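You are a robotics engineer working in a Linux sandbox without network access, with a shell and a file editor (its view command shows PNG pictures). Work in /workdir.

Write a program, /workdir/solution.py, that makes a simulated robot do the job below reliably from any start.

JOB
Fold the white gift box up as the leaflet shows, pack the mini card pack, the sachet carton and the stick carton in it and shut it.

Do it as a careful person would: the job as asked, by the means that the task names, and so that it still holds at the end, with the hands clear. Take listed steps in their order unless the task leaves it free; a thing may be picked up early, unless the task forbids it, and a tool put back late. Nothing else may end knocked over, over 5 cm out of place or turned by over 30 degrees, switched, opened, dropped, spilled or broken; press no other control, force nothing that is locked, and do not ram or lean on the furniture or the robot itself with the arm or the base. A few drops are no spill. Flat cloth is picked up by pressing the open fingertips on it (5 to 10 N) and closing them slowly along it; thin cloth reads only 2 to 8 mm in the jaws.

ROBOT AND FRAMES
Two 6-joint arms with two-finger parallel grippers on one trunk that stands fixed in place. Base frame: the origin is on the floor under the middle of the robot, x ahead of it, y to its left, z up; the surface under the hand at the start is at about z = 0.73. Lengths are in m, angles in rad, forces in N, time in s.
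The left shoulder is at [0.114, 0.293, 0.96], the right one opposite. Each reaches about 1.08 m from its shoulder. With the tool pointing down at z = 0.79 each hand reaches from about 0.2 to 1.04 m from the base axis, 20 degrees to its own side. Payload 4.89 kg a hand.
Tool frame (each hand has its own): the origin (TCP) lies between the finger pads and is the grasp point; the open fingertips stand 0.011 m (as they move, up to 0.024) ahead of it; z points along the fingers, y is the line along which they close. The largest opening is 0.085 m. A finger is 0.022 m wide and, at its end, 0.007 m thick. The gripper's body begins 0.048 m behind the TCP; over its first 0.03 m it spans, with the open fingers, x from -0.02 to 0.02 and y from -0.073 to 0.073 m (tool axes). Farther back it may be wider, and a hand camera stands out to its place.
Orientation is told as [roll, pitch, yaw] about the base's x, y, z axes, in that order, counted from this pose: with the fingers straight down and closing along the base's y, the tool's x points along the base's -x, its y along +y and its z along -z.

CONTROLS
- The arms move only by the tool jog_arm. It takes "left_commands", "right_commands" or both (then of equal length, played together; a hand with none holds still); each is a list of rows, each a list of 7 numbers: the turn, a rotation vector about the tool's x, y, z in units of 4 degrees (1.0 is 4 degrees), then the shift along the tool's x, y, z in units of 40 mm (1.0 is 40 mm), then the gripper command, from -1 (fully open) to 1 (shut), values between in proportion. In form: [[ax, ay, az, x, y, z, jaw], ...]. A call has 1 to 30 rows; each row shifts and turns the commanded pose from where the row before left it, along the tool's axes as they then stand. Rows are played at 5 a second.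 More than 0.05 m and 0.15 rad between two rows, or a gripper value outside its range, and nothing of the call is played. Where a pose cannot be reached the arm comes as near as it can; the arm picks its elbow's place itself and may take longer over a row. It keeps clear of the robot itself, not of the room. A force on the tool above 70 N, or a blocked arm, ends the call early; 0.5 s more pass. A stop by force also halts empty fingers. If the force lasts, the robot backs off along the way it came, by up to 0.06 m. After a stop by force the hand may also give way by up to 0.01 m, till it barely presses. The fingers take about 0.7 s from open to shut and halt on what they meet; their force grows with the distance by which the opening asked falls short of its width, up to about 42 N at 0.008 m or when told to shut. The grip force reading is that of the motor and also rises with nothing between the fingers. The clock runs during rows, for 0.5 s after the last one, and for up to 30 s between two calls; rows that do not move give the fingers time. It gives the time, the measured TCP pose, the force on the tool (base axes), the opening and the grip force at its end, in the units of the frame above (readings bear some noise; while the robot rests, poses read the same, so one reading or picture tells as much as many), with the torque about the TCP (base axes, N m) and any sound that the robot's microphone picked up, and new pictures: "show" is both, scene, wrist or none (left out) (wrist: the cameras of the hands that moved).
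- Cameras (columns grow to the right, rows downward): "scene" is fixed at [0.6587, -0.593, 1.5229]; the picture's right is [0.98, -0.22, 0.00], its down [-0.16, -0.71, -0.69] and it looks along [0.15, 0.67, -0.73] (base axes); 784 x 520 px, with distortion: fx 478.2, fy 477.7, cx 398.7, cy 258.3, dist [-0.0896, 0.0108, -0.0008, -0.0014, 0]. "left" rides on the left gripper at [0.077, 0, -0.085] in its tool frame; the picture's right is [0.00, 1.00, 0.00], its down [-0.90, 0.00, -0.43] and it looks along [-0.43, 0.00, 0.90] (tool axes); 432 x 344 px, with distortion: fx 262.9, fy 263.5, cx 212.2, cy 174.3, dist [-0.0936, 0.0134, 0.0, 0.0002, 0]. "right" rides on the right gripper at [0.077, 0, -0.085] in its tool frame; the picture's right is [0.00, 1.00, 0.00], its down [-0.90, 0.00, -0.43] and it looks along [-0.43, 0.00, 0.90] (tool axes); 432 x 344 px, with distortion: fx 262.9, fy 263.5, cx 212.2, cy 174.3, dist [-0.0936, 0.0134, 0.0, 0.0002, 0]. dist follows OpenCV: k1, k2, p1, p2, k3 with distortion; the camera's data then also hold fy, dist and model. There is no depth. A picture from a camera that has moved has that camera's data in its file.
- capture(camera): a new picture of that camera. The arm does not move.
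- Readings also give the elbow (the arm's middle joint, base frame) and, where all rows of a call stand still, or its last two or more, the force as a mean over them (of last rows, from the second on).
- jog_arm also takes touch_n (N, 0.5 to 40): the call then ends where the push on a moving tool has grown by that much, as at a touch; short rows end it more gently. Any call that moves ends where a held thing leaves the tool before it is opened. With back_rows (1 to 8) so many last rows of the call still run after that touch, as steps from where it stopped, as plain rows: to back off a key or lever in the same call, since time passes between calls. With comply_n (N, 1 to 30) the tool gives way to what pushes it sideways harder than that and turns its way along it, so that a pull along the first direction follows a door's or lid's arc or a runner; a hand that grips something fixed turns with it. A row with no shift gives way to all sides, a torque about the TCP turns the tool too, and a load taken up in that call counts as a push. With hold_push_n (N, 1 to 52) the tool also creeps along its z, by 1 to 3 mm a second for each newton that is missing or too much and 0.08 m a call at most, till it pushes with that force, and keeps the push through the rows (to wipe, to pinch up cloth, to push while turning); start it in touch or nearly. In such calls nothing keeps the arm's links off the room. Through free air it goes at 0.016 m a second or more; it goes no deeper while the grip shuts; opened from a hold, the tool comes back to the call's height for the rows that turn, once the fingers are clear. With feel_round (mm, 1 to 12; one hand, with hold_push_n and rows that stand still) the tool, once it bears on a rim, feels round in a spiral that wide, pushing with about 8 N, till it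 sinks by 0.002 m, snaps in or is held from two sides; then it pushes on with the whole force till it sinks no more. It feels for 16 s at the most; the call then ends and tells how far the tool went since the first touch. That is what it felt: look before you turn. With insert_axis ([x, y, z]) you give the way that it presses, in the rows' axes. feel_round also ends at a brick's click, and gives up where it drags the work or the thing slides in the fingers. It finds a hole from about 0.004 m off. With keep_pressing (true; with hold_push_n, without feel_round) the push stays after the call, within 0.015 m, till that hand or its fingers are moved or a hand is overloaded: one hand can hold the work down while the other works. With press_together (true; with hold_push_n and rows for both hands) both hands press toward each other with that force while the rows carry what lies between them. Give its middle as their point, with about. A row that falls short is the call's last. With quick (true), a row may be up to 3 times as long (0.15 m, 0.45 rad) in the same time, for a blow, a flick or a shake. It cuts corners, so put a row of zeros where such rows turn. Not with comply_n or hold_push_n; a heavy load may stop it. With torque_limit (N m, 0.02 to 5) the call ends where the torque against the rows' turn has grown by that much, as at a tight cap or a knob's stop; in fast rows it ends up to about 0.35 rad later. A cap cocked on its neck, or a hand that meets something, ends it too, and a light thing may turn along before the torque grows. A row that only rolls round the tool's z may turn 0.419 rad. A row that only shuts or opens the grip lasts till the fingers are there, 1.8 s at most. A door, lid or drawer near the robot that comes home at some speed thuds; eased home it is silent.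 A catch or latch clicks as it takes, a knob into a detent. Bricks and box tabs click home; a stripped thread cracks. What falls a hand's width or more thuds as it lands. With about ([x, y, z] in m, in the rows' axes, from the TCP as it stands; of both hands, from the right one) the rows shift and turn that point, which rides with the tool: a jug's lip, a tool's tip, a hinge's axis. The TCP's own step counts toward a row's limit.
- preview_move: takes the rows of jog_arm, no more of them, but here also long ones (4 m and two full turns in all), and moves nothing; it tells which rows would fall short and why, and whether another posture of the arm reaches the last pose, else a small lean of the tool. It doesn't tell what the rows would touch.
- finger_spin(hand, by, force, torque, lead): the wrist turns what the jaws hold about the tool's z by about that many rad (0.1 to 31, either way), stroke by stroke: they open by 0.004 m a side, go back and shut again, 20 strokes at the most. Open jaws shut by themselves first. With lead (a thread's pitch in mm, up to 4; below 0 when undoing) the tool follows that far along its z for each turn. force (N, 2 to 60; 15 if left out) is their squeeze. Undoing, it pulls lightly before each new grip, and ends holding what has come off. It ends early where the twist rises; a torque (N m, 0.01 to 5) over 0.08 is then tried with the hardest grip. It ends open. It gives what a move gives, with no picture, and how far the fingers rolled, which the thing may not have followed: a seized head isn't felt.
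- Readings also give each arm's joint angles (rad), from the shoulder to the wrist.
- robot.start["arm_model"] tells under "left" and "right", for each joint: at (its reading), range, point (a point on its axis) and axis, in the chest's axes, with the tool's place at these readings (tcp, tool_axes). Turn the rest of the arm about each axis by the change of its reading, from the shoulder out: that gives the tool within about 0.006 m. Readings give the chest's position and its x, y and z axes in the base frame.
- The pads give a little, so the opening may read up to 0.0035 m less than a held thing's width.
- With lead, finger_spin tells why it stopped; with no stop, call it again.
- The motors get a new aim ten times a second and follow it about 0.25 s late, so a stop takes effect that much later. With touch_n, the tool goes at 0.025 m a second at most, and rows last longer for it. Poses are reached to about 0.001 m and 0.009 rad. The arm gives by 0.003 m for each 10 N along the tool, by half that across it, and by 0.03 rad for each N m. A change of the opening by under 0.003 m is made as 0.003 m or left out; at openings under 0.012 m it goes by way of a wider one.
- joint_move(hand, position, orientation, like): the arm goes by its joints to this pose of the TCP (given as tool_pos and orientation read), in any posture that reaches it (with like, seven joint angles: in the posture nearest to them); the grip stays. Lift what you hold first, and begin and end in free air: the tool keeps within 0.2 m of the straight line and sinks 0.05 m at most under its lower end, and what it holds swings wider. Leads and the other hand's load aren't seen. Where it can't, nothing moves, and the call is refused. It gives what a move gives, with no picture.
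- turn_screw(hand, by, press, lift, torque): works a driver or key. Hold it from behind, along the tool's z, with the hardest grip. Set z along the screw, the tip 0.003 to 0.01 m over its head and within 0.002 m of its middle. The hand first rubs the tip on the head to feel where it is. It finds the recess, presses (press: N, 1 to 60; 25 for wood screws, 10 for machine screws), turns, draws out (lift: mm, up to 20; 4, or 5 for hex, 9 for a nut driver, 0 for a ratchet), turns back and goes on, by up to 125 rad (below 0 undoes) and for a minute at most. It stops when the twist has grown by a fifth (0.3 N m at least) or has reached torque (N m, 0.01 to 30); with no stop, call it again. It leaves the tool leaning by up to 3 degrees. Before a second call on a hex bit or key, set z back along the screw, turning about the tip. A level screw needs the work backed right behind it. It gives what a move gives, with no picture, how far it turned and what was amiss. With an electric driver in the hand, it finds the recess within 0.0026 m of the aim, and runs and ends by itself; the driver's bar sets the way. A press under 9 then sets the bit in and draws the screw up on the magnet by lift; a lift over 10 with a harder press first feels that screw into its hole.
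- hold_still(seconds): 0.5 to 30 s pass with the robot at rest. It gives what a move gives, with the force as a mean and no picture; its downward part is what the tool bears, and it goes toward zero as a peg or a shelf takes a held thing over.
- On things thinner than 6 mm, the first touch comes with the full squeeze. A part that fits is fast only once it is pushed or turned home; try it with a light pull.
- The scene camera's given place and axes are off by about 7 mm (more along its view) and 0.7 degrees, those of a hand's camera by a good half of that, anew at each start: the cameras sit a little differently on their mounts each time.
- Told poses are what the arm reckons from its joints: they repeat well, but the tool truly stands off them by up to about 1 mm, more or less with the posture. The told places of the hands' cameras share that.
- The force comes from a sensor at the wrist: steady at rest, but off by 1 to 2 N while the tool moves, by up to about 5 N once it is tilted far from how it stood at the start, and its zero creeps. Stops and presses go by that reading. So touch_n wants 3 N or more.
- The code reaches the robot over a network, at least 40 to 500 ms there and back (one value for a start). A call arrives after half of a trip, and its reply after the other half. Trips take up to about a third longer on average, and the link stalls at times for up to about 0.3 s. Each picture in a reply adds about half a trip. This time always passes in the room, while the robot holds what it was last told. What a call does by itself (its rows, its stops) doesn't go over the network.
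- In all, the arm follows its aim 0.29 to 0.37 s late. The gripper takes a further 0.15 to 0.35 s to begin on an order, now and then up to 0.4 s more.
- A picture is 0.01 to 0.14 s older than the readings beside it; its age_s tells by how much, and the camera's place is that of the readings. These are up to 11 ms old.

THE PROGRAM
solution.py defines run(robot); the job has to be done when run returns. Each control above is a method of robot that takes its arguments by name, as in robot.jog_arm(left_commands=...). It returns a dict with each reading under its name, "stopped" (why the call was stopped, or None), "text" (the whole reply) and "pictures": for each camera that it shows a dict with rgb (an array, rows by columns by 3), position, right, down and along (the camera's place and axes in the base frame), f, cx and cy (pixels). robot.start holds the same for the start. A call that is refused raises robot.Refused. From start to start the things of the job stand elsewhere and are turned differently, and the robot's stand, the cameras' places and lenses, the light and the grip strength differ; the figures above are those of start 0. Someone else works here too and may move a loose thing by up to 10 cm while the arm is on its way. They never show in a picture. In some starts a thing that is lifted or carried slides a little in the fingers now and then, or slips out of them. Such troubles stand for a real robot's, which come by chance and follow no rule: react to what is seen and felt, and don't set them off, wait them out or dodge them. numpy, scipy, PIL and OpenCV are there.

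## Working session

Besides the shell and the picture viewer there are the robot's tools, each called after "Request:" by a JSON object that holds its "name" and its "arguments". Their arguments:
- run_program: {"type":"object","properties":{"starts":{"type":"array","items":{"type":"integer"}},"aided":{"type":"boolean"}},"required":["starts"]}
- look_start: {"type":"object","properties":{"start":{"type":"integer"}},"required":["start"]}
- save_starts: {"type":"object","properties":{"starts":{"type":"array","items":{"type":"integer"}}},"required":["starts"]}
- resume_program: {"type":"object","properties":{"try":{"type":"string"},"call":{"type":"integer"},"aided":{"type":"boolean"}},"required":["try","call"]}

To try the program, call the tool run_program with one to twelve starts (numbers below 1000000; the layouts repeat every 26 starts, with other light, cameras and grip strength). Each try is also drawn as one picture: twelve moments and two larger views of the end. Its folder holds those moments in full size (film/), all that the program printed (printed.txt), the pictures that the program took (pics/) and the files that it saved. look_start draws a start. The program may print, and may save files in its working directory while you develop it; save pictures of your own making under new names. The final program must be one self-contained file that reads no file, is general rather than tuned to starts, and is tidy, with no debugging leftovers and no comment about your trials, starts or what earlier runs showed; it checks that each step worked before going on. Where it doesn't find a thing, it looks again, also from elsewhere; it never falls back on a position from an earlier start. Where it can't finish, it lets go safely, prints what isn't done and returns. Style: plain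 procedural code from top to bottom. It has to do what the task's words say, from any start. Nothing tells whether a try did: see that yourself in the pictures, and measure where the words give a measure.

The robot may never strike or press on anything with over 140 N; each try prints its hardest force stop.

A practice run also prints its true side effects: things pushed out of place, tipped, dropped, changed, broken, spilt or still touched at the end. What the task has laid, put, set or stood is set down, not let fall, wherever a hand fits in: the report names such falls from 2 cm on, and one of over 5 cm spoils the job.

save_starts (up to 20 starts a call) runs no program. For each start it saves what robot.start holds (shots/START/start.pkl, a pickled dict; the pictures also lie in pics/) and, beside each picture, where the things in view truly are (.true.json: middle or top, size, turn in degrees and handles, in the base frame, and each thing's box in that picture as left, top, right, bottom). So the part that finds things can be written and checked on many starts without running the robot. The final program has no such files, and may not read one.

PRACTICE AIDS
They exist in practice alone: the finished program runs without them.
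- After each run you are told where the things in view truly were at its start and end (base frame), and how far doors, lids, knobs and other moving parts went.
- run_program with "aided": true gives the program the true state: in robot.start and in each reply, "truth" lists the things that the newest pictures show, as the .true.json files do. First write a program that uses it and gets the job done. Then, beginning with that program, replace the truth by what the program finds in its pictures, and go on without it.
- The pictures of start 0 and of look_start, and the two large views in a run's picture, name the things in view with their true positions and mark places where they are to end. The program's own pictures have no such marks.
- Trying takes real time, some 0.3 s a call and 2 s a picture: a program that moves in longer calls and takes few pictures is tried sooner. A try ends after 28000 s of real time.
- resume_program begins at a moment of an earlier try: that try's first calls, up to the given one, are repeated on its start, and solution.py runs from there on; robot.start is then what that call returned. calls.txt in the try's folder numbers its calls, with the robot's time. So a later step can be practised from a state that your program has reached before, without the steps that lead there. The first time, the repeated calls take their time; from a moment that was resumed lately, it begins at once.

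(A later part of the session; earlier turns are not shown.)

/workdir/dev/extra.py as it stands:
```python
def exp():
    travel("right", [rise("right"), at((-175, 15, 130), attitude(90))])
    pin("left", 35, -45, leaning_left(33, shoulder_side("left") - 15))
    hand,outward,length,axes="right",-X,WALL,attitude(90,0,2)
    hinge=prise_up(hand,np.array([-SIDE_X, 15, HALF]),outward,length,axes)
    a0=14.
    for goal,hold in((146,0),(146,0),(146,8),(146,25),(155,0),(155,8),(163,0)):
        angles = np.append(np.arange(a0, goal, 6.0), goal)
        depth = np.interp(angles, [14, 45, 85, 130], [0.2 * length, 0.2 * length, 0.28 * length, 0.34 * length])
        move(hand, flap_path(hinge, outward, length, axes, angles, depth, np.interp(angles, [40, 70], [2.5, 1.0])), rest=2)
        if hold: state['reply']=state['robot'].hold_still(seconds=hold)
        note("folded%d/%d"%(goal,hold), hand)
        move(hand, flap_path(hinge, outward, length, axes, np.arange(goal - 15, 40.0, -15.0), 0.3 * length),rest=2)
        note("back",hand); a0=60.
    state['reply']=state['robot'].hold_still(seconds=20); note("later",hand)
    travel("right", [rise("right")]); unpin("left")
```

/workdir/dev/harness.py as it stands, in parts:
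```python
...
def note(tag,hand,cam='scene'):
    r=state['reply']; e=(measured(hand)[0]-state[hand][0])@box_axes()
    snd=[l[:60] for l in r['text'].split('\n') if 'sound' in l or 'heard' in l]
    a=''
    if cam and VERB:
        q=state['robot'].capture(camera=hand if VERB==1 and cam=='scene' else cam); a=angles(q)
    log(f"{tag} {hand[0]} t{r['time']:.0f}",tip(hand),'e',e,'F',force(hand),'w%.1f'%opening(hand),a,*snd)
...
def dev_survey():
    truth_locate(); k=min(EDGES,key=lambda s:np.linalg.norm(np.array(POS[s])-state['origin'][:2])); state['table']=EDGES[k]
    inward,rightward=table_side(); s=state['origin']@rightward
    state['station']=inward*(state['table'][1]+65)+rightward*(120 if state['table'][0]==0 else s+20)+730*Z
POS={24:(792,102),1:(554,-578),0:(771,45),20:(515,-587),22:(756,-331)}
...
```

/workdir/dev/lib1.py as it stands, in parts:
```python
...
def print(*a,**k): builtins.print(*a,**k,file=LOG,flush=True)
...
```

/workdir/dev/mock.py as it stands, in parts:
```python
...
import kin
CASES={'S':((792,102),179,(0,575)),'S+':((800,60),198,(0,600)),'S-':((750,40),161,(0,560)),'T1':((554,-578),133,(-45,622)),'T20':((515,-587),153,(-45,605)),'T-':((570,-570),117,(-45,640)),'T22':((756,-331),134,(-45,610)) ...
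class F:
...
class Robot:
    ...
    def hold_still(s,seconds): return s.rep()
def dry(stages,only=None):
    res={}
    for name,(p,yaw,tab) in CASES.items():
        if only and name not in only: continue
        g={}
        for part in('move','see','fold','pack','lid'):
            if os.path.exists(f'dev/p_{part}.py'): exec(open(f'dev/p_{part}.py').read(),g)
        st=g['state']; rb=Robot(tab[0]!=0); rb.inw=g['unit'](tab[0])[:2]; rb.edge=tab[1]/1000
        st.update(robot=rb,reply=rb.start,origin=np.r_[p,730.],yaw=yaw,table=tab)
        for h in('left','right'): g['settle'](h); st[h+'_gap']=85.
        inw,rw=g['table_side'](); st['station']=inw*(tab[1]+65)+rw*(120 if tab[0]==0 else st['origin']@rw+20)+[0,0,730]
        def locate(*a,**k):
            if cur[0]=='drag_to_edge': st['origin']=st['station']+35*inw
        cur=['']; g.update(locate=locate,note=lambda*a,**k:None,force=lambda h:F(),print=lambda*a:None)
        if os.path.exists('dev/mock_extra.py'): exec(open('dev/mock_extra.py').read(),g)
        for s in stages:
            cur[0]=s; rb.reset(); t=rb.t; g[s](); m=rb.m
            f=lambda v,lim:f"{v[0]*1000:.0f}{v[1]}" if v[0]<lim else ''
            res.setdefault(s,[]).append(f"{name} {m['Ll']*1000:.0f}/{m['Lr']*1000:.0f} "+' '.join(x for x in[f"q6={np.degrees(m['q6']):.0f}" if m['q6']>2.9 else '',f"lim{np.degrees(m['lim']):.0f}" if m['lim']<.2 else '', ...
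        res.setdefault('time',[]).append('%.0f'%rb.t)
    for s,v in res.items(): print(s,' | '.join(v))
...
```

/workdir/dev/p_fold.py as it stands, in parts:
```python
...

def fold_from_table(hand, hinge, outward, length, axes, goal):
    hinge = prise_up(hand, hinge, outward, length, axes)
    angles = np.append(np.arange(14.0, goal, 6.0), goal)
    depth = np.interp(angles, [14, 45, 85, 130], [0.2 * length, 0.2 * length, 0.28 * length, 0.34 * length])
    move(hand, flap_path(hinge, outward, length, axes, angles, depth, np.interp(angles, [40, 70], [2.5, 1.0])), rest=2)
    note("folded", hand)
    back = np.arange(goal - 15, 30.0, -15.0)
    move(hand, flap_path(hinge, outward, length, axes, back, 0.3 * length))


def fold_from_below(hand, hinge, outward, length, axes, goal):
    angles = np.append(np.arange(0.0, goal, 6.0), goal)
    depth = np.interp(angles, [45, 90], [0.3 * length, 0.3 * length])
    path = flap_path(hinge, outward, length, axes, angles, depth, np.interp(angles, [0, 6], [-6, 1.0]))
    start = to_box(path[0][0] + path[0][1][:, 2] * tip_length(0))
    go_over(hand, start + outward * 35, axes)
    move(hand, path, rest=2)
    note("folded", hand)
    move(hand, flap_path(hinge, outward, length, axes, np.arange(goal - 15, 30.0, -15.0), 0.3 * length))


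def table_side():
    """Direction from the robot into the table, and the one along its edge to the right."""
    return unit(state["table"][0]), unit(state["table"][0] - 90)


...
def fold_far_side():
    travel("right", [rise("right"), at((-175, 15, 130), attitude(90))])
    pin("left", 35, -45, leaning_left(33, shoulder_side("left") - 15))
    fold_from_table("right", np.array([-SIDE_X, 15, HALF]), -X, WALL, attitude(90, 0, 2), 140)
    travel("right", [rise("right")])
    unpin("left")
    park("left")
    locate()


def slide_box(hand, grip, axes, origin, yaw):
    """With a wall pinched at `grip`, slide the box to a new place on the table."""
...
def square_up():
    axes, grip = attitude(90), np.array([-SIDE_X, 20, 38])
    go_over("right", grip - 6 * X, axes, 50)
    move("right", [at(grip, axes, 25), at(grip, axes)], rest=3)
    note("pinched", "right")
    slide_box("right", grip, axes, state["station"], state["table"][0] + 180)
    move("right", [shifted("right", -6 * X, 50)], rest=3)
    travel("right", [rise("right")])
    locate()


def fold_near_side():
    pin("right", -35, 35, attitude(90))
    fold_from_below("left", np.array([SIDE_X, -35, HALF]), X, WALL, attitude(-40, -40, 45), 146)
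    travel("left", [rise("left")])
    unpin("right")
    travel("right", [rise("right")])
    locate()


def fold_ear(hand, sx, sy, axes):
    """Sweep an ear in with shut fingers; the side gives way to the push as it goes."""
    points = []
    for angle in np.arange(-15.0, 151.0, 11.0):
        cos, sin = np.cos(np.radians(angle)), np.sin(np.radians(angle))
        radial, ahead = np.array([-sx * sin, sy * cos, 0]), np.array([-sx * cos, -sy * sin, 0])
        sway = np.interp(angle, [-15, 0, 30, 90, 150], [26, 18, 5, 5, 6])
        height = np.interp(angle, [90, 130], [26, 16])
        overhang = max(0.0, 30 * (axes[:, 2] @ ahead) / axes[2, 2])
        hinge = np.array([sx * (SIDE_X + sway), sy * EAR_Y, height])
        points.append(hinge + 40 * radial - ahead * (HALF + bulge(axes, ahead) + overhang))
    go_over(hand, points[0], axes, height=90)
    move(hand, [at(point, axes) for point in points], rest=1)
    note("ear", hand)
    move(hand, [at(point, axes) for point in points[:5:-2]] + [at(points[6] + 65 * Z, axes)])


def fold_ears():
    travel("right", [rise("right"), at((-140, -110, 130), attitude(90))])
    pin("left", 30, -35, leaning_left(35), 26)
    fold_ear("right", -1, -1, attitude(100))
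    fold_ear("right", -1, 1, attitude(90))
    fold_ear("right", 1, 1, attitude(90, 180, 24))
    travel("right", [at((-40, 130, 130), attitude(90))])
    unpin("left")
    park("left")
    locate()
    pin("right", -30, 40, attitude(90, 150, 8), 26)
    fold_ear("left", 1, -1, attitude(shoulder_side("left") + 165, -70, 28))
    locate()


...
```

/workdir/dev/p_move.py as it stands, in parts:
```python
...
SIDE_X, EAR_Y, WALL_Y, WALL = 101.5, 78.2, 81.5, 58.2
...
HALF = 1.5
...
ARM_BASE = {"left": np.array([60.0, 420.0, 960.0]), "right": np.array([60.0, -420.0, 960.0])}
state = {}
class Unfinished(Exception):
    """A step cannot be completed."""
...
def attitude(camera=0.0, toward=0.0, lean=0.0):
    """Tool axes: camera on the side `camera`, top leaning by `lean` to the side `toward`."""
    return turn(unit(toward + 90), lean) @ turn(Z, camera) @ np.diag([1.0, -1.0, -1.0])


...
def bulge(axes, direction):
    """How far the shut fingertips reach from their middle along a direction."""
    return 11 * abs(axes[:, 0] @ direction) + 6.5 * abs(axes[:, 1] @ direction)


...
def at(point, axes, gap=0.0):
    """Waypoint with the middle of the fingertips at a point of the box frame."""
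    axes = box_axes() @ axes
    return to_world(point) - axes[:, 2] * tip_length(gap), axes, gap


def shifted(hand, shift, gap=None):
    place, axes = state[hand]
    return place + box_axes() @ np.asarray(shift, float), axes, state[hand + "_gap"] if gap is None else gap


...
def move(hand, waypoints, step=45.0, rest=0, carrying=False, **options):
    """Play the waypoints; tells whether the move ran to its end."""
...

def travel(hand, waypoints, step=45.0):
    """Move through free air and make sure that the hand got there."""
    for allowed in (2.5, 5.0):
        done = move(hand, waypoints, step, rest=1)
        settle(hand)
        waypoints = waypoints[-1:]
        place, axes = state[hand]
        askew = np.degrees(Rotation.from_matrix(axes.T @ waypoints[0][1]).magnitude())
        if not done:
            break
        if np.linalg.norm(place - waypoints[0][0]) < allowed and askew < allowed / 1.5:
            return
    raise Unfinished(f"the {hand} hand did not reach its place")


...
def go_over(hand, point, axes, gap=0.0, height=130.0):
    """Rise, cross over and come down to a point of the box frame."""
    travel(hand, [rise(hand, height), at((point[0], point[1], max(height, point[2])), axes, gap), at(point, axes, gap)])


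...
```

Request:
{"name": "resume_program", "arguments": {"try": "018_start1", "call": 6, "aided": true}}

```text
start 1: the program ran to its end; ended at 161 s after 44 calls; force stops 0; side effects: none; picture: runs/024_start1/film.png
truly, at the start (base frame, m): white gift box middle [0.554, -0.578, 0.731], turned 133.0 degrees; mini card pack middle [0.801, -0.339, 0.742], turned 2.0 degrees; white gift box inside top [0.553, -0.579, 0.733], turned 133.0 degrees; sachet carton middle [0.798, -0.259, 0.742], turned 1.0 degrees; stick carton middle [0.803, -0.406, 0.742], turned 3.0 degrees; white gift box back wall middle [0.473, -0.654, 0.731], turned to -0.0 degrees (shut 90.0, open 0.0); white gift box right back ear middle [0.386, -0.556, 0.731], turned to 0.0 degrees (shut 90.0, open 0.0); white gift box right side middle [0.464, -0.483, 0.731], turned to 0.0 degrees (shut 90.0, open 0.0); white gift box lid middle [0.397, -0.726, 0.731], turned to 0.0 degrees (shut 90.0, open 0.0); white gift box left back ear middle [0.565, -0.746, 0.731], turned to 0.0 degrees (shut 90.0, open 0.0); white gift box right lid wing middle [0.312, -0.641, 0.731], turned to 0.0 degrees (shut 90.0, open 0.0); white gift box left side middle [0.644, -0.673, 0.731], turned to 0.0 degrees (shut 90.0, open 0.0); white gift box front wall middle [0.635, -0.502, 0.731], turned to -0.0 degrees (shut 90.0, open 0.0); white gift box left lid wing middle [0.476, -0.815, 0.731], turned to 0.0 degrees (shut 90.0, open 0.0); white gift box right front ear middle [0.543, -0.409, 0.731], turned to -0.0 degrees (shut 90.0, open 0.0); white gift box wall top middle [0.658, -0.479, 0.731], turned to -0.0 degrees (shut 90.0, open 0.0)
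truly, at the end (base frame, m): white gift box middle [0.478, -0.529, 0.731], turned 136.0 degrees; mini card pack middle [0.801, -0.339, 0.742], turned 2.0 degrees; white gift box inside top [0.477, -0.53, 0.733], turned 136.0 degrees; sachet carton middle [0.798, -0.259, 0.742], turned 1.0 degrees; stick carton middle [0.803, -0.406, 0.742], turned 3.0 degrees; white gift box front wall middle [0.554, -0.449, 0.732], turned to 0.0 degrees (shut 90.0, open 0.0); white gift box right front ear middle [0.458, -0.361, 0.732], turned to -0.0 degrees (shut 90.0, open 0.0); white gift box right side middle [0.383, -0.439, 0.732], turned to 0.3 degrees (shut 90.0, open 0.0); white gift box wall top middle [0.577, -0.425, 0.732], turned to -0.0 degrees (shut 90.0, open 0.0); white gift box left side middle [0.551, -0.599, 0.761], turned to 90.0 degrees (shut 90.0, open 0.0); white gift box inner wall middle [0.599, -0.402, 0.732], turned to -0.0 degrees (shut 90.0, open 0.0); white gift box left back ear middle [0.489, -0.684, 0.761], turned to -28.1 degrees (shut 90.0, open 0.0); white gift box left front ear middle [0.633, -0.533, 0.761], turned to -28.1 degrees (shut 90.0, open 0.0); white gift box back wall middle [0.401, -0.609, 0.732], turned to 0.0 degrees (shut 90.0, open 0.0); white gift box right back ear middle [0.309, -0.517, 0.732], turned to 0.3 degrees (shut 90.0, open 0.0); box leaflet middle [0.754, -0.831, 0.863], turned -126.0 degrees
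truly, parts that move: white gift box back wall turns from 90 (shut) to 0 (open) degrees: -0 at the start, -0 to 0.1 on the way, 0 at the end; white gift box right back ear turns from 90 (shut) to 0 (open) degrees: 0 at the start, 0 to 0.3 on the way, 0.3 at the end; white gift box right side turns from 90 (shut) to 0 (open) degrees: 0 at the start, 0 to 0.4 on the way, 0.3 at the end; white gift box lid turns from 90 (shut) to 0 (open) degrees: 0 at the start, -0.1 to 0 on the way, -0.1 at the end; white gift box left back ear turns from 90 (shut) to 0 (open) degrees: 0 at the start, -57.3 to 0.2 on the way, -28.1 at the end; white gift box right lid wing turns from 90 (shut) to 0 (open) degrees: 0 at the start, 0 to 0.1 on the way, 0.1 at the end; white gift box left side turns from 90 (shut) to 0 (open) degrees: 0 at the start, 0 to 155.1 on the way, 90 at the end; white gift box front wall turns from 90 (shut) to 0 (open) degrees: -0 at the start, -0 to -0 on the way, 0 at the end
```

```bash
cd /workdir; dev/last 200
```

```text
== exp t10
edge r t28 [-167.9 15.5 0.3] e [-4.3 0.5 2.8] F [-12.8 -0.7 2.7] w0.0 
prised r t31 [-157.4 16. 33.3] e [-3.2 0.9 2.1] F [-9.5 1.7 1.6] w0.0 ls:35
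folded146/0 r t38 [-76.8 14.9 29.3] e [-2.6 -0.2 2.7] F [-6.1 1. 5.9] w0.0 ls:141 lbe:-13 lfe:-13
back r t42 [-155.5 15.6 21.6] e [0. 0.5 0.3] F [0.6 0. 0.] w0.0 ls:75
folded146/0 r t47 [-77.3 14.7 29.4] e [-3.1 -0.3 2.8] F [-7.4 0.5 4.] w0.0 ls:141 lbe:-13 lfe:-13
back r t50 [-155.8 15.1 21.3] e [-0.3 0.1 -0.] F [0.6 0.1 0.2] w0.0 ls:79
folded146/8 r t64 [-76.8 15.1 28.8] e [-2.6 0. 2.2] F [-7. -0.2 4.5] w0.0 ls:142 lbe:-14 lfe:-14
back r t67 [-155.6 15.3 21.3] e [-0.1 0.2 -0.] F [0.4 0.2 0.1] w0.0 ls:84
folded146/25 r t98 [-76.9 15.1 29.2] e [-2.7 0. 2.6] F [-6.6 1.2 4.3] w0.0 ls:141 lbe:-14 lfe:-14
back r t101 [-155.4 15.1 21.8] e [0.1 0. 0.5] F [0.3 -0. -0.1] w0.0 ls:84
folded155/0 r t106 [-73.7 14.8 25.8] e [-3.3 -0.2 4.9] F [-10.1 -0.6 8.7] w0.0 ls:147 lbe:-28 lfe:-28
back r t109 [-148.7 15.5 28.1] e [0.4 0.5 0.2] F [0.4 -0.2 0.2] w0.0 ls:86 lbe:-10 lfe:-10
folded155/8 r t123 [-73.2 14.8 25.5] e [-2.8 -0.2 4.6] F [-8.7 0.2 7.9] w0.0 ls:147 lbe:-28 lfe:-28
back r t126 [-148.7 14.9 28.5] e [0.4 -0.2 0.6] F [0.3 -0.2 0.] w0.0 ls:88 lbe:-13 lfe:-13
folded163/0 r t132 [-70.3 14.6 21.7] e [-2.5 -0.4 6.5] F [-6.6 0.4 11.3] w0.0 ls:155 lbe:-57 lfe:-57
back r t135 [-153.5 14.8 23.3] e [0.6 -0.3 0.4] F [0.8 0. 0.] w0.0 ls:90 lbe:-28 lfe:-28
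later r t156 [-153.5 14.8 23.3] e [0.6 -0.3 0.4] F [0.6 0.1 0.1] w0.0 ls:90 lbe:-28 lfe:-28
```

```bash
cd /workdir; rm dev/extra.py
python - <<'E'
import re
s=open('dev/p_fold.py').read()
s=s.replace('''def fold_from_table(hand, hinge, outward, length, axes, goal):''','''def fold_from_table(hand, hinge, outward, length, axes, goal, dwell=6.0):''')
s=s.replace('''[2.5, 1.0])), rest=2)
    note("folded", hand)''','''[2.5, 1.0])))
    wait(dwell)
    note("folded", hand)''')
s=s.replace('''def fold_from_below(hand, hinge, outward, length, axes, goal):''','''def fold_from_below(hand, hinge, outward, length, axes, goal, dwell=6.0):''')
s=s.replace('''    move(hand, path, rest=2)
    note("folded", hand)''','''    move(hand, path)
    wait(dwell)
    note("folded", hand)''')
s=s.replace("np.arange(goal - 15, 30.0, -15.0)","np.arange(goal - 15, 0.4 * goal - 15, -15.0)")
s=s.replace("attitude(90, 0, 2), 140)","attitude(90, 0, 2), 157)").replace("attitude(-40, -40, 45), 146)","attitude(-40, -40, 45), 160)")
s=s.replace('go_over("right", grip - 6 * X, axes, 50)','go_over("right", grip, axes, 50)').replace('shifted("right", -6 * X, 50)','shifted("right", 0 * X, 50)')
s=s.replace("np.arange(-15.0, 151.0, 11.0)","np.arange(-42.0, 151.0, 12.0)")
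s=s.replace("        sway = np.interp(angle, [-15, 0, 30, 90, 150], [26, 18, 5, 5, 6])\n","").replace("sx * (SIDE_X + sway)","sx * SIDE_X")
s=s.replace('''for point in points[:5:-2]] + [at(points[6] + 65 * Z, axes)])''','''for point in points[:7:-2]] + [at(points[8] + 65 * Z, axes)])''')
s=s.replace('''    move(hand, [at(point, axes) for point in points], rest=1)
    note("ear", hand)''','''    move(hand, [at(point, axes) for point in points], rest=4)
    note("ear", hand)''')
open('dev/p_fold.py','w').write(s)
s=open('dev/p_move.py').read()
s=s.replace('''def travel(hand''','''def wait(seconds):
    state["reply"] = state["robot"].hold_still(seconds=seconds)


def travel(hand''')
open('dev/p_move.py','w').write(s)
E
python dev/mock.py drag_to_edge,fold_far_side,square_up,fold_near_side,fold_ears,raise_front,roll_front; dev/mk fold_far_side,square_up,fold_near_side,fold_ears,raise_front 18 drag_to_edge
```

```text
drag_to_edge S 0/790  | S+ 0/775  | S- 0/722  | T1 0/465  | T20 0/465  | T- 0/465  | T22 0/558 
fold_far_side S 528/746  | S+ 545/787  | S- 524/703 50cam-w3 | T1 768/503 50cam-w3 | T20 755/494  | T- 791/499 50cam-w3 | T22 699/661 50cam-w3
square_up S 0/711  | S+ 0/749  | S- 0/672  | T1 0/468  | T20 0/457  | T- 0/469  | T22 0/634 
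fold_near_side S 454/646  | S+ 472/669  | S- 444/633 -25lw2 | T1 681/407  | T20 676/380  | T- 741/430  | T22 652/586 
fold_ears S 500/737 19cam-w3 | S+ 519/758 19cam-w3 | S- 489/724 19cam-w3 | T1 750/500 26cam-w3 | T20 742/469 26cam-w3 | T- 764/524 26cam-w3 | T22 728/710 26cam-w3
raise_front S 450/0  | S+ 471/0  | S- 437/0  | T1 730/0  | T20 721/0  | T- 745/0  | T22 724/0 
roll_front S 546/0  | S+ 563/0  | S- 535/0  | T1 765/0  | T20 762/0  | T- 776/0  | T22 756/0 
time 184 | 184 | 184 | 183 | 182 | 183 | 184
resume 018_start1 ['6', '10.5', 's', 'jog_arm']
```

```bash
cd /workdir; sed -i 's/np.arange(-42.0, 151.0, 12.0)/np.arange(-33.0, 151.0, 12.2)/; s/points\[:7:-2\]\] + \[at(points\[8\]/points[:6:-2]] + [at(points[7]/' dev/p_fold.py
cat > /tmp/t.py <<'E'
import sys; sys.path.insert(0,'/workdir/dev')
import mock
from mock import *
old=Robot.jog_arm
def j(s,**k):
    c=s.m['c']; z=s.m['z']; r=old(s,**k)
    if s.m['c']<c and s.m['c'][0]<.04: print('c',s.m['c'],{h:np.round(s.P[h][0]*1000) for h in s.P},list(k))
    if s.m['z']<z and s.m['z'][0]<.02: print('z',s.m['z'],{h:np.round(s.P[h][0]*1000) for h in s.P},list(k))
    return r
Robot.jog_arm=j
dry(sys.argv[1].split(','),sys.argv[2].split(','))
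E
python /tmp/t.py drag_to_edge,fold_far_side,square_up,fold_near_side,fold_ears S-; grep -n "def caps" -A32 dev/kin.py
```

```text
z (np.float64(-0.02478307160646165), 'lw2') {'left': array([413., -74., 722.]), 'right': array([ 660., -155.,  754.])} ['left_commands']
c (np.float64(0.018853751234033503), 'cam-w3') {'left': array([585., -75., 757.]), 'right': array([ 564., -170.,  768.])} ['right_commands']
drag_to_edge S- 0/722 
fold_far_side S- 524/703 50cam-w3
square_up S- 0/672 
fold_near_side S- 444/633 -25lw2
fold_ears S- 489/724 19cam-w3
time 145
34:def caps(h,q,w=0.):
35-    y,el,w1,w2,w3,R=chain(q); x,yy,z=R.T; p=w3+0.242*z; a=(w3-w2)/0.1; s=0.025+w*0.33
36-    c={'upper':(B+0.138*y,el+0.138*y,0.055),'elbow':(el+0.02*y,el+0.14*y,0.058),'fore':(el+0.007*y,w1,0.04),'w1':(w1-0.02*y,w1+0.12*y,0.04),
37-       'w2':(w2-0.01*a,w2+0.11*a,0.04),'w3':(w3-0.02*z,p-0.10*z,0.04),'cam':(p-0.10*z+0.04*x,p-0.10*z+0.085*x,0.022),'link':(p-0.06*z-s*yy,p-0.06*z+s*yy,0.02),'fing':(p-0.04*z,p+0.012*z,0.012+w*0.4)}
38-    return c if h=='right' else {k:(M@a,M@b,r) for k,(a,b,r) in c.items()}
39-T=np.linspace(0,1,9)[:,None]
40-def segd(a,b):
41-    P=a[0]+T*(a[1]-a[0]); d=b[1]-b[0]; t=np.clip((P-b[0])@d/(d@d),0,1)
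42-    return np.linalg.norm(P-b[0]-t[:,None]*d,axis=1).min()-a[2]-b[2]
43-def clear(ql,qr,wl=0,wr=0):
44-    a,b=caps('left',ql,wl),caps('right',qr,wr)
45-    return min((segd(a[i],b[j]),i+'-'+j) for i in a for j in b)
46-def own(h,q,w=0):
47-    c=caps(h,q,w)
48-    return min((segd(c[i],c[j]),i+'-'+j) for i in('cam','link','w3') for j in('upper','fore'))
49-if __name__=='__main__':
50-    import pickle
51-    np.set_printoptions(precision=3,suppress=True)
52-    for s in(24,1):
53-        d=pickle.load(open(f'shots/{s}/start.pkl','rb'))
54-        for h in('left','right'):
55-            q=np.delete(d[h+'_joint angles'],2); p,R=fk(h,q)
56-            print(p-d[h+'_tool_pos'],R.round(2).tolist(),ik(h,p,R)[0]-q)
```

```bash
cd /workdir; sed -i 's/pin("left", 30, -35, leaning_left(35), 26)/pin("left", 28, -50, leaning_left(35), 26)/' dev/p_fold.py; python dev/mock.py drag_to_edge,fold_far_side,square_up,fold_near_side,fold_ears | grep ears;  dev/mk fold_far_side,square_up,fold_near_side,fold_ears,raise_front 18 drag_to_edge
```

```text
fold_ears S 491/737 32cam-w3 | S+ 510/758 33cam-w3 | S- 480/724 32cam-w3 | T1 750/500 29cam-w3 | T20 742/469 29cam-w3 | T- 764/524 29cam-w3 | T22 728/710 29cam-w3
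resume 018_start1 ['6', '10.5', 's', 'jog_arm']
```

Request:
{"name": "resume_program", "arguments": {"try": "018_start1", "call": 6, "aided": true}}

```text
start 1: the program ran to its end; ended at 190 s after 66 calls; force stops 0; side effects: gift box is still touched; picture: runs/025_start1/film.png
truly, at the start (base frame, m): white gift box middle [0.554, -0.578, 0.731], turned 133.0 degrees; mini card pack middle [0.801, -0.339, 0.742], turned 2.0 degrees; white gift box inside top [0.553, -0.579, 0.733], turned 133.0 degrees; sachet carton middle [0.798, -0.259, 0.742], turned 1.0 degrees; stick carton middle [0.803, -0.406, 0.742], turned 3.0 degrees; white gift box back wall middle [0.473, -0.654, 0.731], turned to -0.0 degrees (shut 90.0, open 0.0); white gift box right back ear middle [0.386, -0.556, 0.731], turned to 0.0 degrees (shut 90.0, open 0.0); white gift box right side middle [0.464, -0.483, 0.731], turned to 0.0 degrees (shut 90.0, open 0.0); white gift box lid middle [0.397, -0.726, 0.731], turned to 0.0 degrees (shut 90.0, open 0.0); white gift box left back ear middle [0.565, -0.746, 0.731], turned to 0.0 degrees (shut 90.0, open 0.0); white gift box right lid wing middle [0.312, -0.641, 0.731], turned to 0.0 degrees (shut 90.0, open 0.0); white gift box left side middle [0.644, -0.673, 0.731], turned to 0.0 degrees (shut 90.0, open 0.0); white gift box front wall middle [0.635, -0.502, 0.731], turned to -0.0 degrees (shut 90.0, open 0.0); white gift box left lid wing middle [0.476, -0.815, 0.731], turned to 0.0 degrees (shut 90.0, open 0.0); white gift box right front ear middle [0.543, -0.409, 0.731], turned to -0.0 degrees (shut 90.0, open 0.0); white gift box wall top middle [0.658, -0.479, 0.731], turned to -0.0 degrees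 (shut 90.0, open 0.0)
truly, at the end (base frame, m): white gift box middle [0.399, -0.503, 0.731], turned 131.0 degrees; mini card pack middle [0.801, -0.339, 0.742], turned 2.0 degrees; white gift box inside top [0.398, -0.504, 0.733], turned 131.0 degrees; sachet carton middle [0.798, -0.259, 0.742], turned 1.0 degrees; stick carton middle [0.803, -0.406, 0.742], turned 3.0 degrees; white gift box left side middle [0.467, -0.582, 0.761], turned to 85.8 degrees (shut 90.0, open 0.0); white gift box back wall middle [0.315, -0.575, 0.731], turned to 0.1 degrees (shut 90.0, open 0.0); white gift box left back ear middle [0.392, -0.657, 0.76], turned to -17.7 degrees (shut 90.0, open 0.0); white gift box right front ear middle [0.412, -0.391, 0.765], turned to 82.7 degrees (shut 90.0, open 0.0); white gift box inner wall middle [0.518, -0.402, 0.763], turned to 19.6 degrees (shut 90.0, open 0.0); white gift box right side middle [0.33, -0.422, 0.76], turned to 81.0 degrees (shut 90.0, open 0.0); white gift box wall top middle [0.507, -0.411, 0.734], turned to 47.2 degrees (shut 90.0, open 0.0); white gift box front wall middle [0.484, -0.431, 0.731], turned to -0.0 degrees (shut 90.0, open 0.0); white gift box right back ear middle [0.246, -0.488, 0.759], turned to -10.3 degrees (shut 90.0, open 0.0); white gift box left front ear middle [0.548, -0.511, 0.761], turned to 1.7 degrees (shut 90.0, open 0.0); white gift box lid middle [0.235, -0.643, 0.732], turned to -0.1 degrees (shut 90.0, open 0.0)
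truly, parts that move: white gift box back wall turns from 90 (shut) to 0 (open) degrees: -0 at the start, -0.3 to 0.2 on the way, 0.1 at the end; white gift box right back ear turns from 90 (shut) to 0 (open) degrees: 0 at the start, -24.8 to 0.3 on the way, -10.3 at the end; white gift box right side turns from 90 (shut) to 0 (open) degrees: 0 at the start, 0 to 145.4 on the way, 81 at the end; white gift box lid turns from 90 (shut) to 0 (open) degrees: 0 at the start, -0.3 to 0.2 on the way, -0.1 at the end; white gift box left back ear turns from 90 (shut) to 0 (open) degrees: 0 at the start, -43 to 0.2 on the way, -17.7 at the end; white gift box right lid wing turns from 90 (shut) to 0 (open) degrees: 0 at the start, 0 to 0.1 on the way, 0.1 at the end; white gift box left side turns from 90 (shut) to 0 (open) degrees: 0 at the start, 0 to 150.7 on the way, 85.8 at the end; white gift box front wall turns from 90 (shut) to 0 (open) degrees: -0 at the start, -0 to 2.1 on the way, -0 at the end
```

```bash
cd /workdir; dev/last 200
```

```text
== fold_far_side t10
edge r t28 [-167.9 15.5 0.3] e [-4.3 0.5 2.8] F [-12.8 -0.7 2.7] w0.0 
prised r t31 [-157.6 16. 33.1] e [-3.3 0.9 1.9] F [-9.4 3.8 1.] w0.0 ls:35
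folded r t45 [-72.2 15.1 22.8] e [-2.6 0.1 3.3] F [-7.5 0.4 8.] w0.0 ls:151 lbe:-43 lfe:-43
 loc [-2.9 2.2] -0.4 ls:88 lbe:-20 lfe:-20
== square_up t58
pinched r t64 [-101.7 20. 38.] e [-0.1 0.1 0.1] F [-0.1 0.6 -0.4] w2.7 ls:90 lbe:-20 lfe:-20
 loc [0.2 0.4] 0.2 ls:88 lbe:-20 lfe:-20
== fold_near_side t72
folded l t94 [67.7 -35.4 27.4] e [2.1 -0.5 5.1] F [9. -0.8 9.8] w0.0 rs:145 rfe:-25 ls:88 lbe:-20 rbe:-25 lfe:-20
 loc [-2.7 -1.3] -0.6 rs:85 rfe:-10 ls:88 lbe:-20 rbe:-10 lfe:-20
== fold_ears t101
ear r t120 [-71.8 -52. 18.4] e [-1.9 -1.5 2.4] F [-3.6 -4.8 4.4] w0.0 lfe:23 wt:1 ls:95 rfe:-10 rs:85 rbe:-10
ear r t132 [-71.6 49. 16.4] e [-0.9 -0.8 0.4] F [-0.1 0.8 1.7] w0.0 ls:96 wt:1 lfe:2 lbe:-20 rfe:-10 rs:85 rbe:-10
ear r t142 [70.7 50.1 15.2] e [-0.3 0.3 -0.8] F [-0.6 0.5 -0.1] w0.0 wt:1 rs:85 lfe:2 ls:88 rfe:-10 rbe:-10
 loc [48.2 30.3] -9.4 lbe:-20 ls:88 rfe:-10 lfe:2 rbe:-10 rs:85 wt:1
ear l t172 [70.2 -49.5 17.2] e [-0.3 0.3 1.1] F [-0.4 -1.7 2.2] w0.0 rfe:152 rs:85 ls:88 lbe:-20 wt:1 rbe:-10 lfe:2
 loc [-0. 0.2] 0.1 ls:88 rfe:83 wt:1 rs:81 rbe:-10 lfe:2
== raise_front t176
front l t187 [87.2 -93.5 51.5] e [-0.7 -1.5 1.9] F [0.4 -4.1 1.1] w0.0 rfe:83 ls:86 iw:42 wt:90 fw:2 rs:81 rbe:-10 lfe:2
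front l t190 [137.6 -157.2 15.5] e [-0.3 0.3 0.3] F [-0. 0.1 0.2] w0.0 ls:86 rfe:83 iw:20 rs:81 wt:47 rbe:-10 lfe:2
```

```bash
cd /workdir; python - <<'E'
s=open('dev/p_fold.py').read()
a=s.index('def fold_ear(');b=s.index('def fold_ears')
s=s[:a]+'''def fold_ear(hand, sx, sy, axes):
    """Sweep an ear in with shut fingers, low down so that its side stays upright."""
    points = []
    hinge = np.array([sx * SIDE_X, sy * EAR_Y, 6.5 + bulge(axes, Z)])
    for angle in np.radians(np.linspace(-36, 148, 16)):
        cos, sin = np.cos(angle), np.sin(angle)
        radial, ahead = np.array([-sx * sin, sy * cos, 0]), np.array([-sx * cos, -sy * sin, 0])
        overhang = max(0.0, 45 * (axes[:, 2] @ ahead) / axes[2, 2])
        points.append(hinge + 42 * radial - ahead * (HALF + bulge(axes, ahead) + overhang))
    go_over(hand, points[0], axes, height=90)
    if not move(hand, [at(point, axes) for point in points], touch_n=14):
        raise Unfinished("an ear stuck")
    wait(1.5)
    note("ear", hand)
    move(hand, [at(point, axes) for point in points[:6:-2]] + [at(points[7] + 70 * Z, axes)])


'''+s[b:]
s=s.replace('fold_ear("right", 1, 1, attitude(90, 180, 24))','fold_ear("right", 1, 1, attitude(90, 85, 18))')
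s=s.replace("attitude(-40, -40, 45), 160)","attitude(-40, -40, 45), 164)")
open('dev/p_fold.py','w').write(s)
E
python dev/mock.py drag_to_edge,fold_far_side,square_up,fold_near_side,fold_ears | grep ears; dev/mk fold_near_side,fold_ears,raise_front 25 square_up
```

```text
fold_ears S 491/737 38link-link | S+ 510/758 39link-link | S- 480/724 38link-link | T1 752/500 lim-7 dq28 27cam-w3 10rcam | T20 744/469 lim-9 dq26 1elbow-elbow 3w3-upper 10rcam | T- 766/524 lim-4 dq25 27cam-w3 | T22 729/710 27cam-w3
resume 025_start1 ['29', '71.9', 's', 'jog_arm']
```

```bash
cd /workdir; cp dev/p_fold.py /tmp/pf.py; for v in "attitude(90)" "attitude(135)" "attitude(180)" "attitude(110, 110, 8)"; do echo "$v"; sed "s/attitude(90, 85, 18)/$v/" /tmp/pf.py > dev/p_fold.py; python dev/mock.py drag_to_edge,square_up,fold_ears S,T1,T20,T-,T22| grep ears; done; cp /tmp/pf.py dev/p_fold.py; python /tmp/t.py drag_to_edge,square_up,fold_ears T22
```

```text
attitude(90)
fold_ears S 491/737 30cam-w3 | T1 752/500 lim-2 dq22 27cam-w3 | T20 744/469 lim-7 dq29 27cam-w3 | T- 766/524 lim2 27cam-w3 | T22 729/710 27cam-w3
attitude(135)
fold_ears S 491/737 30cam-w3 | T1 752/500 lim-2 dq22 27cam-w3 | T20 744/469 lim-7 dq29 27cam-w3 | T- 766/524 lim2 27cam-w3 | T22 729/710 27cam-w3
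attitude(180)
fold_ears S 491/737 q6=175 30cam-w3 | T1 752/500 q6=187 lim-2 dq22 27cam-w3 | T20 744/469 q6=180 lim-7 dq30 27cam-w3 | T- 766/524 q6=189 lim2 27cam-w3 | T22 729/710 27cam-w3
attitude(110, 110, 8)
fold_ears S 491/737 38link-link | T1 752/500 lim-2 dq22 27cam-w3 | T20 744/469 lim-6 dq26 27cam-w3 | T- 766/524 lim1 27cam-w3 | T22 729/710 27cam-w3
c (np.float64(0.027186531357965622), 'cam-w3') {'left': array([ 691., -210.,  756.]), 'right': array([ 759., -292.,  761.])} ['right_commands', 'touch_n']
c (np.float64(0.02718653135796554), 'cam-w3') {'left': array([ 691., -210.,  756.]), 'right': array([ 813., -252.,  831.])} ['right_commands']
drag_to_edge T22 0/558 
square_up T22 0/607 
fold_ears T22 729/710 27cam-w3
time 81
```

```bash
cd /workdir; python - <<'E'
s=open('dev/p_fold.py').read()
s=s.replace("attitude(90, 85, 18)","attitude(90, 110, 5)")
s=s.replace('''    slide_box("right", grip, axes, state["station"], state["table"][0] + 180)''','''    inward, _ = table_side()
    room = state["table"][1] - ARM_BASE["right"] @ inward
    slide_box("right", grip, axes, state["station"], state["table"][0] + 180 + np.interp(room, [280, 420], [16, 0]))''')
s=s.replace("np.linspace(-36, 148, 16)","np.linspace(-33, 148, 16)")
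open('dev/p_fold.py','w').write(s)
E
python dev/mock.py drag_to_edge,fold_far_side,square_up,fold_near_side,fold_ears,raise_front,roll_front; grep -n "LO" dev/kin.py | head -3
```

```text
drag_to_edge S 0/790  | S+ 0/775  | S- 0/722  | T1 0/465  | T20 0/465  | T- 0/465  | T22 0/558 
fold_far_side S 528/746  | S+ 545/787  | S- 524/703 50cam-w3 | T1 768/503 50cam-w3 | T20 755/494  | T- 791/499 50cam-w3 | T22 699/661 50cam-w3
square_up S 0/711  | S+ 0/749  | S- 0/672  | T1 0/468  | T20 0/457  | T- 0/469  | T22 0/634 
fold_near_side S 455/646  | S+ 473/669  | S- 445/633 -25lw2 | T1 676/420 22w3-upper -25lw2 | T20 675/392 -19w3-upper -25lw2 | T- 741/441  | T22 652/609 
fold_ears S 491/737 38link-link | S+ 510/758 39link-link | S- 480/724 38link-link | T1 722/492 lim3 37cam-w3 | T20 716/459 lim-1 dq20 26cam-upper | T- 737/518 lim5 32cam-w3 | T22 675/718 27cam-w3
raise_front S 448/0  | S+ 470/0  | S- 436/0  | T1 684/0  | T20 676/0 48w2-upper -55lw2 | T- 703/0  | T22 657/0 
roll_front S 546/0  | S+ 563/0  | S- 535/0  | T1 767/0 47w2-w2 | T20 765/0 35w2-upper | T- 776/0  | T22 682/0 
time 181 | 181 | 180 | 178 | 178 | 179 | 179
3:LO=np.array([-2.967,-1.658,0.035,-1.152,-2.967,-3.054]); HI=np.array([2.967,1.955,2.862,4.765,2.967,3.054])
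```

```bash
cd /workdir; cat dev/lay.py dev/util.py; python dev/lay.py 1 2 3 4 9 20 22 24
```

```text
import sys; sys.path.insert(0,'dev')
from util import *
ims=[]
for s in map(int,sys.argv[1:]):
    c=loadpic(f'shots/{s}/pics/000_scene')
    res=0.0036; o=np.array([1.25,0.55,0.73]); w=430;h=320
    im=ortho(c,o,[0,-1,0],[-1,0,0],w,h,res)[:,:,::-1].copy()
    px=lambda x,y:(int((o[1]-y)/res),int((o[0]-x)/res))
    for y,col in((0.42,(0,0,255)),(-0.42,(255,0,0))):
        for r in(0.925,1.03): cv2.circle(im,px(0.06,y),int(r/res),col,1)
    cv2.putText(im,str(s),(5,20),0,0.7,(0,255,255),2); ims.append(im)
while len(ims)%3: ims.append(ims[0]*0)
cv2.imwrite('dev/m1.png',np.vstack([np.hstack(ims[i:i+3]) for i in range(0,len(ims),3)]))
import json,pickle,cv2,numpy as np
np.set_printoptions(precision=4,suppress=True,linewidth=200)
def loadpic(base):
    base=base.replace('.png','')
    c=json.load(open(base+'.json'))
    c={k:(np.array(v) if isinstance(v,list) else v) for k,v in c.items()}
    c['rgb']=cv2.imread(base+'.png')[:,:,::-1].copy()
    return c
def K(c): return np.array([[c['f'],0,c['cx']],[0,c['fy'],c['cy']],[0,0,1.]])
def rays(c,px):
    u=cv2.undistortPointsIter(np.array(px,float).reshape(-1,1,2),K(c),np.array(c['dist'],float),None,None,(3,30,1e-9)).reshape(-1,2)
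    return u[:,:1]*c['right']+u[:,1:]*c['down']+c['along']
def onplane(c,px,z):
    d=rays(c,px); t=(z-c['position'][2])/d[:,2]
    return c['position']+d*t[:,None]
def project(c,P):
    P=np.asarray(P,float)-c['position']
    z=P@c['along']; x=P@c['right']/z; y=P@c['down']/z
    k1,k2,p1,p2,k3=c['dist']; r=x*x+y*y; s=1+r*(k1+r*(k2+r*k3))
    return np.stack([c['f']*(x*s+2*p1*x*y+p2*(r+2*x*x))+c['cx'],c['fy']*(y*s+p1*(r+2*y*y)+2*p2*x*y)+c['cy']],-1)
def ortho(c,o,ex,ey,w,h,res):
    u,v=np.meshgrid(np.arange(w)*res,np.arange(h)*res)
    P=np.array(o)+u[...,None]*np.array(ex)+v[...,None]*np.array(ey)
    m=project(c,P).astype(np.float32)
    return cv2.remap(c['rgb'],m[...,0],m[...,1],cv2.INTER_CUBIC)
```

View /workdir/dev/m1.png

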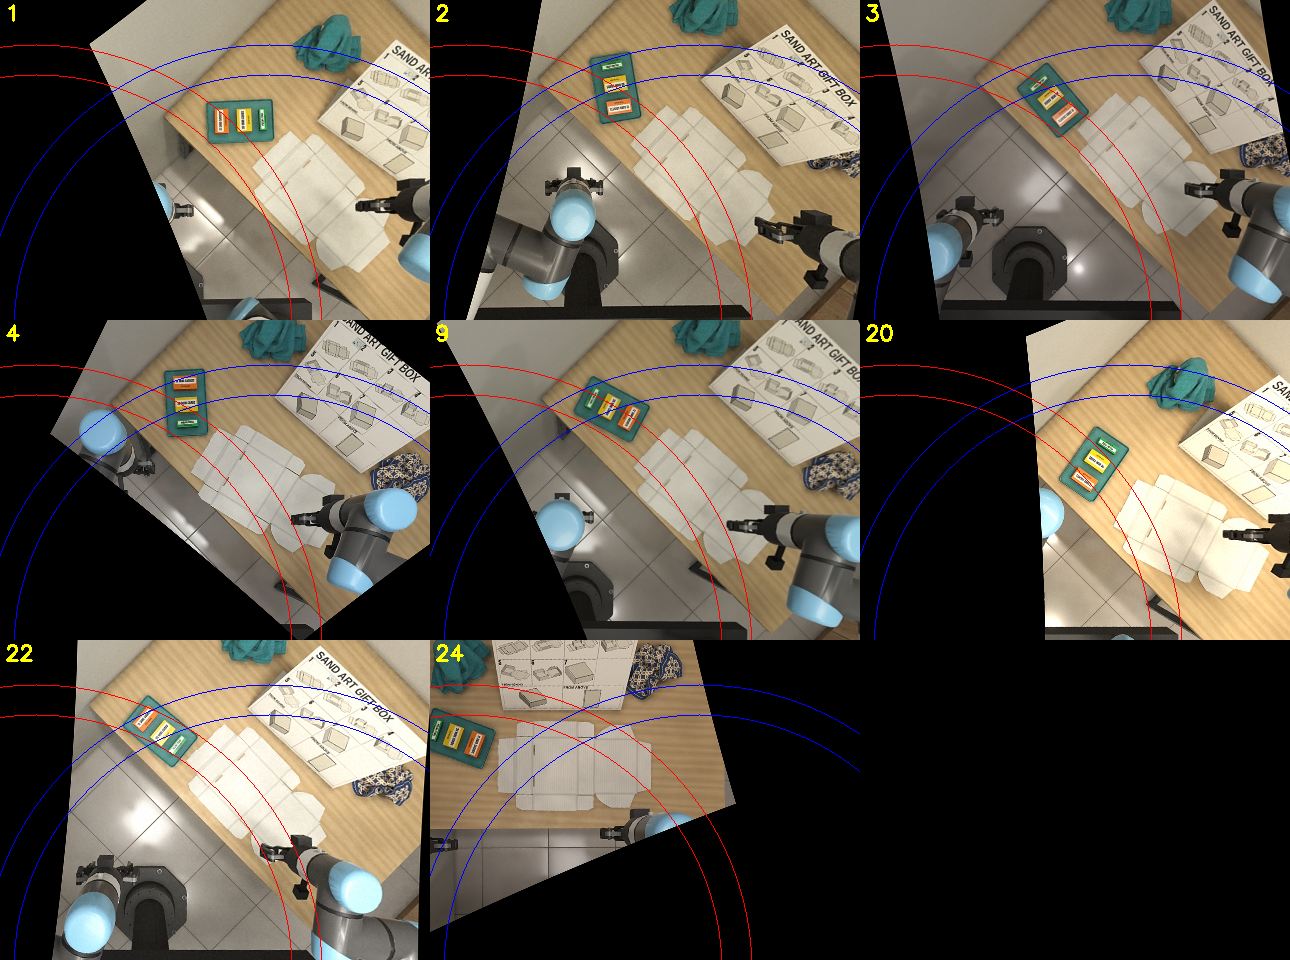

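```bash
cd /workdir; sed -i "s/rw\*(120 if tab\[0\]==0 else st\['origin'\]@rw+20)/rw*(120 if tab[0]==0 else max(-150,st['origin']@rw-35))/; s/'T20':((515,-587),153,(-45,605))/'T20':((515,-587),153,(-45,612))/" dev/mock.py; sed -i "s/else s+20)/else max(-150,s-35))/" dev/harness.py
python dev/mock.py drag_to_edge,fold_far_side,square_up,fold_near_side,fold_ears,raise_front,roll_front T1,T20,T-,T22
cat > dev/extra.py <<'E'
def fix():
    inward,rightward=table_side(); state['station']=state['station']-55*rightward
E
dev/mk fix,square_up,fold_near_side,fold_ears,raise_front 25 fold_far_side
```

```text
drag_to_edge T1 0/465  | T20 0/465  | T- 0/465  | T22 0/579 
fold_far_side T1 751/523 50cam-w3 | T20 742/523  | T- 776/517 50cam-w3 | T22 710/579 50cam-w3
square_up T1 0/490  | T20 0/486  | T- 0/488  | T22 0/549 
fold_near_side T1 656/446  | T20 659/421 40w3-upper -24lw2 | T- 738/468  | T22 635/515 
fold_ears T1 706/527 lim5 33cam-w3 | T20 705/498 lim2 36cam-w3 | T- 724/552 lim9 29cam-w3 | T22 673/613 27cam-w3
raise_front T1 672/0  | T20 668/0  | T- 693/0  | T22 646/0 
roll_front T1 746/0  | T20 749/0  | T- 757/0  | T22 698/0 
time 179 | 178 | 179 | 181
resume 025_start1 ['22', '58.5', 's', 'jog_arm']
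```

Request:
{"name": "resume_program", "arguments": {"try": "025_start1", "call": 22, "aided": true}}

```text
start 1: the program ran to its end; ended at 118 s after 24 calls; force stops 0; side effects: gift box is still touched; gift box left front ear is still touched; picture: runs/026_start1/film.png
truly, at the start (base frame, m): white gift box middle [0.554, -0.578, 0.731], turned 133.0 degrees; mini card pack middle [0.801, -0.339, 0.742], turned 2.0 degrees; white gift box inside top [0.553, -0.579, 0.733], turned 133.0 degrees; sachet carton middle [0.798, -0.259, 0.742], turned 1.0 degrees; stick carton middle [0.803, -0.406, 0.742], turned 3.0 degrees; white gift box back wall middle [0.473, -0.654, 0.731], turned to -0.0 degrees (shut 90.0, open 0.0); white gift box right back ear middle [0.386, -0.556, 0.731], turned to 0.0 degrees (shut 90.0, open 0.0); white gift box right side middle [0.464, -0.483, 0.731], turned to 0.0 degrees (shut 90.0, open 0.0); white gift box lid middle [0.397, -0.726, 0.731], turned to 0.0 degrees (shut 90.0, open 0.0); white gift box left back ear middle [0.565, -0.746, 0.731], turned to 0.0 degrees (shut 90.0, open 0.0); white gift box right lid wing middle [0.312, -0.641, 0.731], turned to 0.0 degrees (shut 90.0, open 0.0); white gift box left side middle [0.644, -0.673, 0.731], turned to 0.0 degrees (shut 90.0, open 0.0); white gift box front wall middle [0.635, -0.502, 0.731], turned to -0.0 degrees (shut 90.0, open 0.0); white gift box left lid wing middle [0.476, -0.815, 0.731], turned to 0.0 degrees (shut 90.0, open 0.0); white gift box right front ear middle [0.543, -0.409, 0.731], turned to -0.0 degrees (shut 90.0, open 0.0); white gift box wall top middle [0.658, -0.479, 0.731], turned to -0.0 degrees (shut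 90.0, open 0.0)
truly, at the end (base frame, m): white gift box middle [0.501, -0.478, 0.734], turned 150.0 degrees; mini card pack middle [0.801, -0.339, 0.742], turned 2.0 degrees; white gift box inside top [0.5, -0.479, 0.735], turned 150.0 degrees; sachet carton middle [0.798, -0.259, 0.742], turned 1.0 degrees; stick carton middle [0.803, -0.406, 0.742], turned 3.0 degrees; white gift box left front ear middle [0.651, -0.439, 0.758], turned to -8.1 degrees (shut 90.0, open 0.0); white gift box front wall middle [0.556, -0.382, 0.732], turned to 2.6 degrees (shut 90.0, open 0.0); white gift box right side middle [0.412, -0.426, 0.763], turned to 86.4 degrees (shut 90.0, open 0.0); white gift box wall top middle [0.572, -0.354, 0.732], turned to 0.0 degrees (shut 90.0, open 0.0); white gift box left side middle [0.595, -0.53, 0.762], turned to 78.3 degrees (shut 90.0, open 0.0); white gift box inner wall middle [0.588, -0.326, 0.733], turned to 0.0 degrees (shut 90.0, open 0.0); white gift box back wall middle [0.446, -0.574, 0.736], turned to -1.7 degrees (shut 90.0, open 0.0); gift tray middle [0.8, -0.327, 0.736], turned 2.0 degrees; white gift box right back ear middle [0.353, -0.515, 0.766], turned to -12.8 degrees (shut 90.0, open 0.0); white gift box left back ear middle [0.551, -0.627, 0.763], turned to -20.0 degrees (shut 90.0, open 0.0); white gift box lid middle [0.394, -0.666, 0.736], turned to -0.5 degrees (shut 90.0, open 0.0)
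truly, parts that move: white gift box back wall turns from 90 (shut) to 0 (open) degrees: -0 at the start, -1.7 to 0.2 on the way, -1.7 at the end; white gift box right back ear turns from 90 (shut) to 0 (open) degrees: 0 at the start, -27.9 to 0.3 on the way, -12.8 at the end; white gift box right side turns from 90 (shut) to 0 (open) degrees: 0 at the start, 0 to 147 on the way, 86.4 at the end; white gift box lid turns from 90 (shut) to 0 (open) degrees: 0 at the start, -0.5 to 0.3 on the way, -0.5 at the end; white gift box left back ear turns from 90 (shut) to 0 (open) degrees: 0 at the start, -43 to 0.2 on the way, -20 at the end; white gift box right lid wing turns from 90 (shut) to 0 (open) degrees: 0 at the start, 0 to 0.1 on the way, 0.1 at the end; white gift box left side turns from 90 (shut) to 0 (open) degrees: 0 at the start, 0 to 150.7 on the way, 78.3 at the end; white gift box front wall turns from 90 (shut) to 0 (open) degrees: -0 at the start, -0 to 2.6 on the way, 2.6 at the end
```

```bash
cd /workdir; dev/last 200
```

```text
== fix t58
== square_up t58
pinched r t64 [-100.5 20.1 38.6] e [0.9 0. 0.7] F [0. 0. -0.1] w2.7 ls:90 lbe:-20 lfe:-20
 loc [1.8 -0.2] 0.1 ls:88 lbe:-20 lfe:-20
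== fold_near_side t72
folded l t94 [67.6 -34.4 26.4] e [3.2 0.5 6.4] F [10. -2.2 12.] w0.0 rs:147 rfe:-28 ls:88 lbe:-20 rbe:-28 lfe:-20
 loc [-3.4 0.1] -0.6 rs:86 rfe:-13 ls:88 lbe:-20 rbe:-13 lfe:-20
== fold_ears t101
FAIL Unfinished('the right hand did not reach its place') ['fold_ears:381', 'fold_ear:370', 'go_over:192', 'travel:181']
left [21.5 -44.9 8.7] e [-0.3 0.2 0.5] F [5.9 -5.7 24.7] q [50. 67. 0. 59. 159. 76. 156.]
right [-138.6 -108.4 14.5] e [0. 0. 0.] F [0. 0. 0.] q [-15. 35. 0. 104. 139. 90. -86.]
time: 116.3
lfe:-8 fw:2 rs:86 ls:78 bw:-2 rbe:-13 lbe:-20
```

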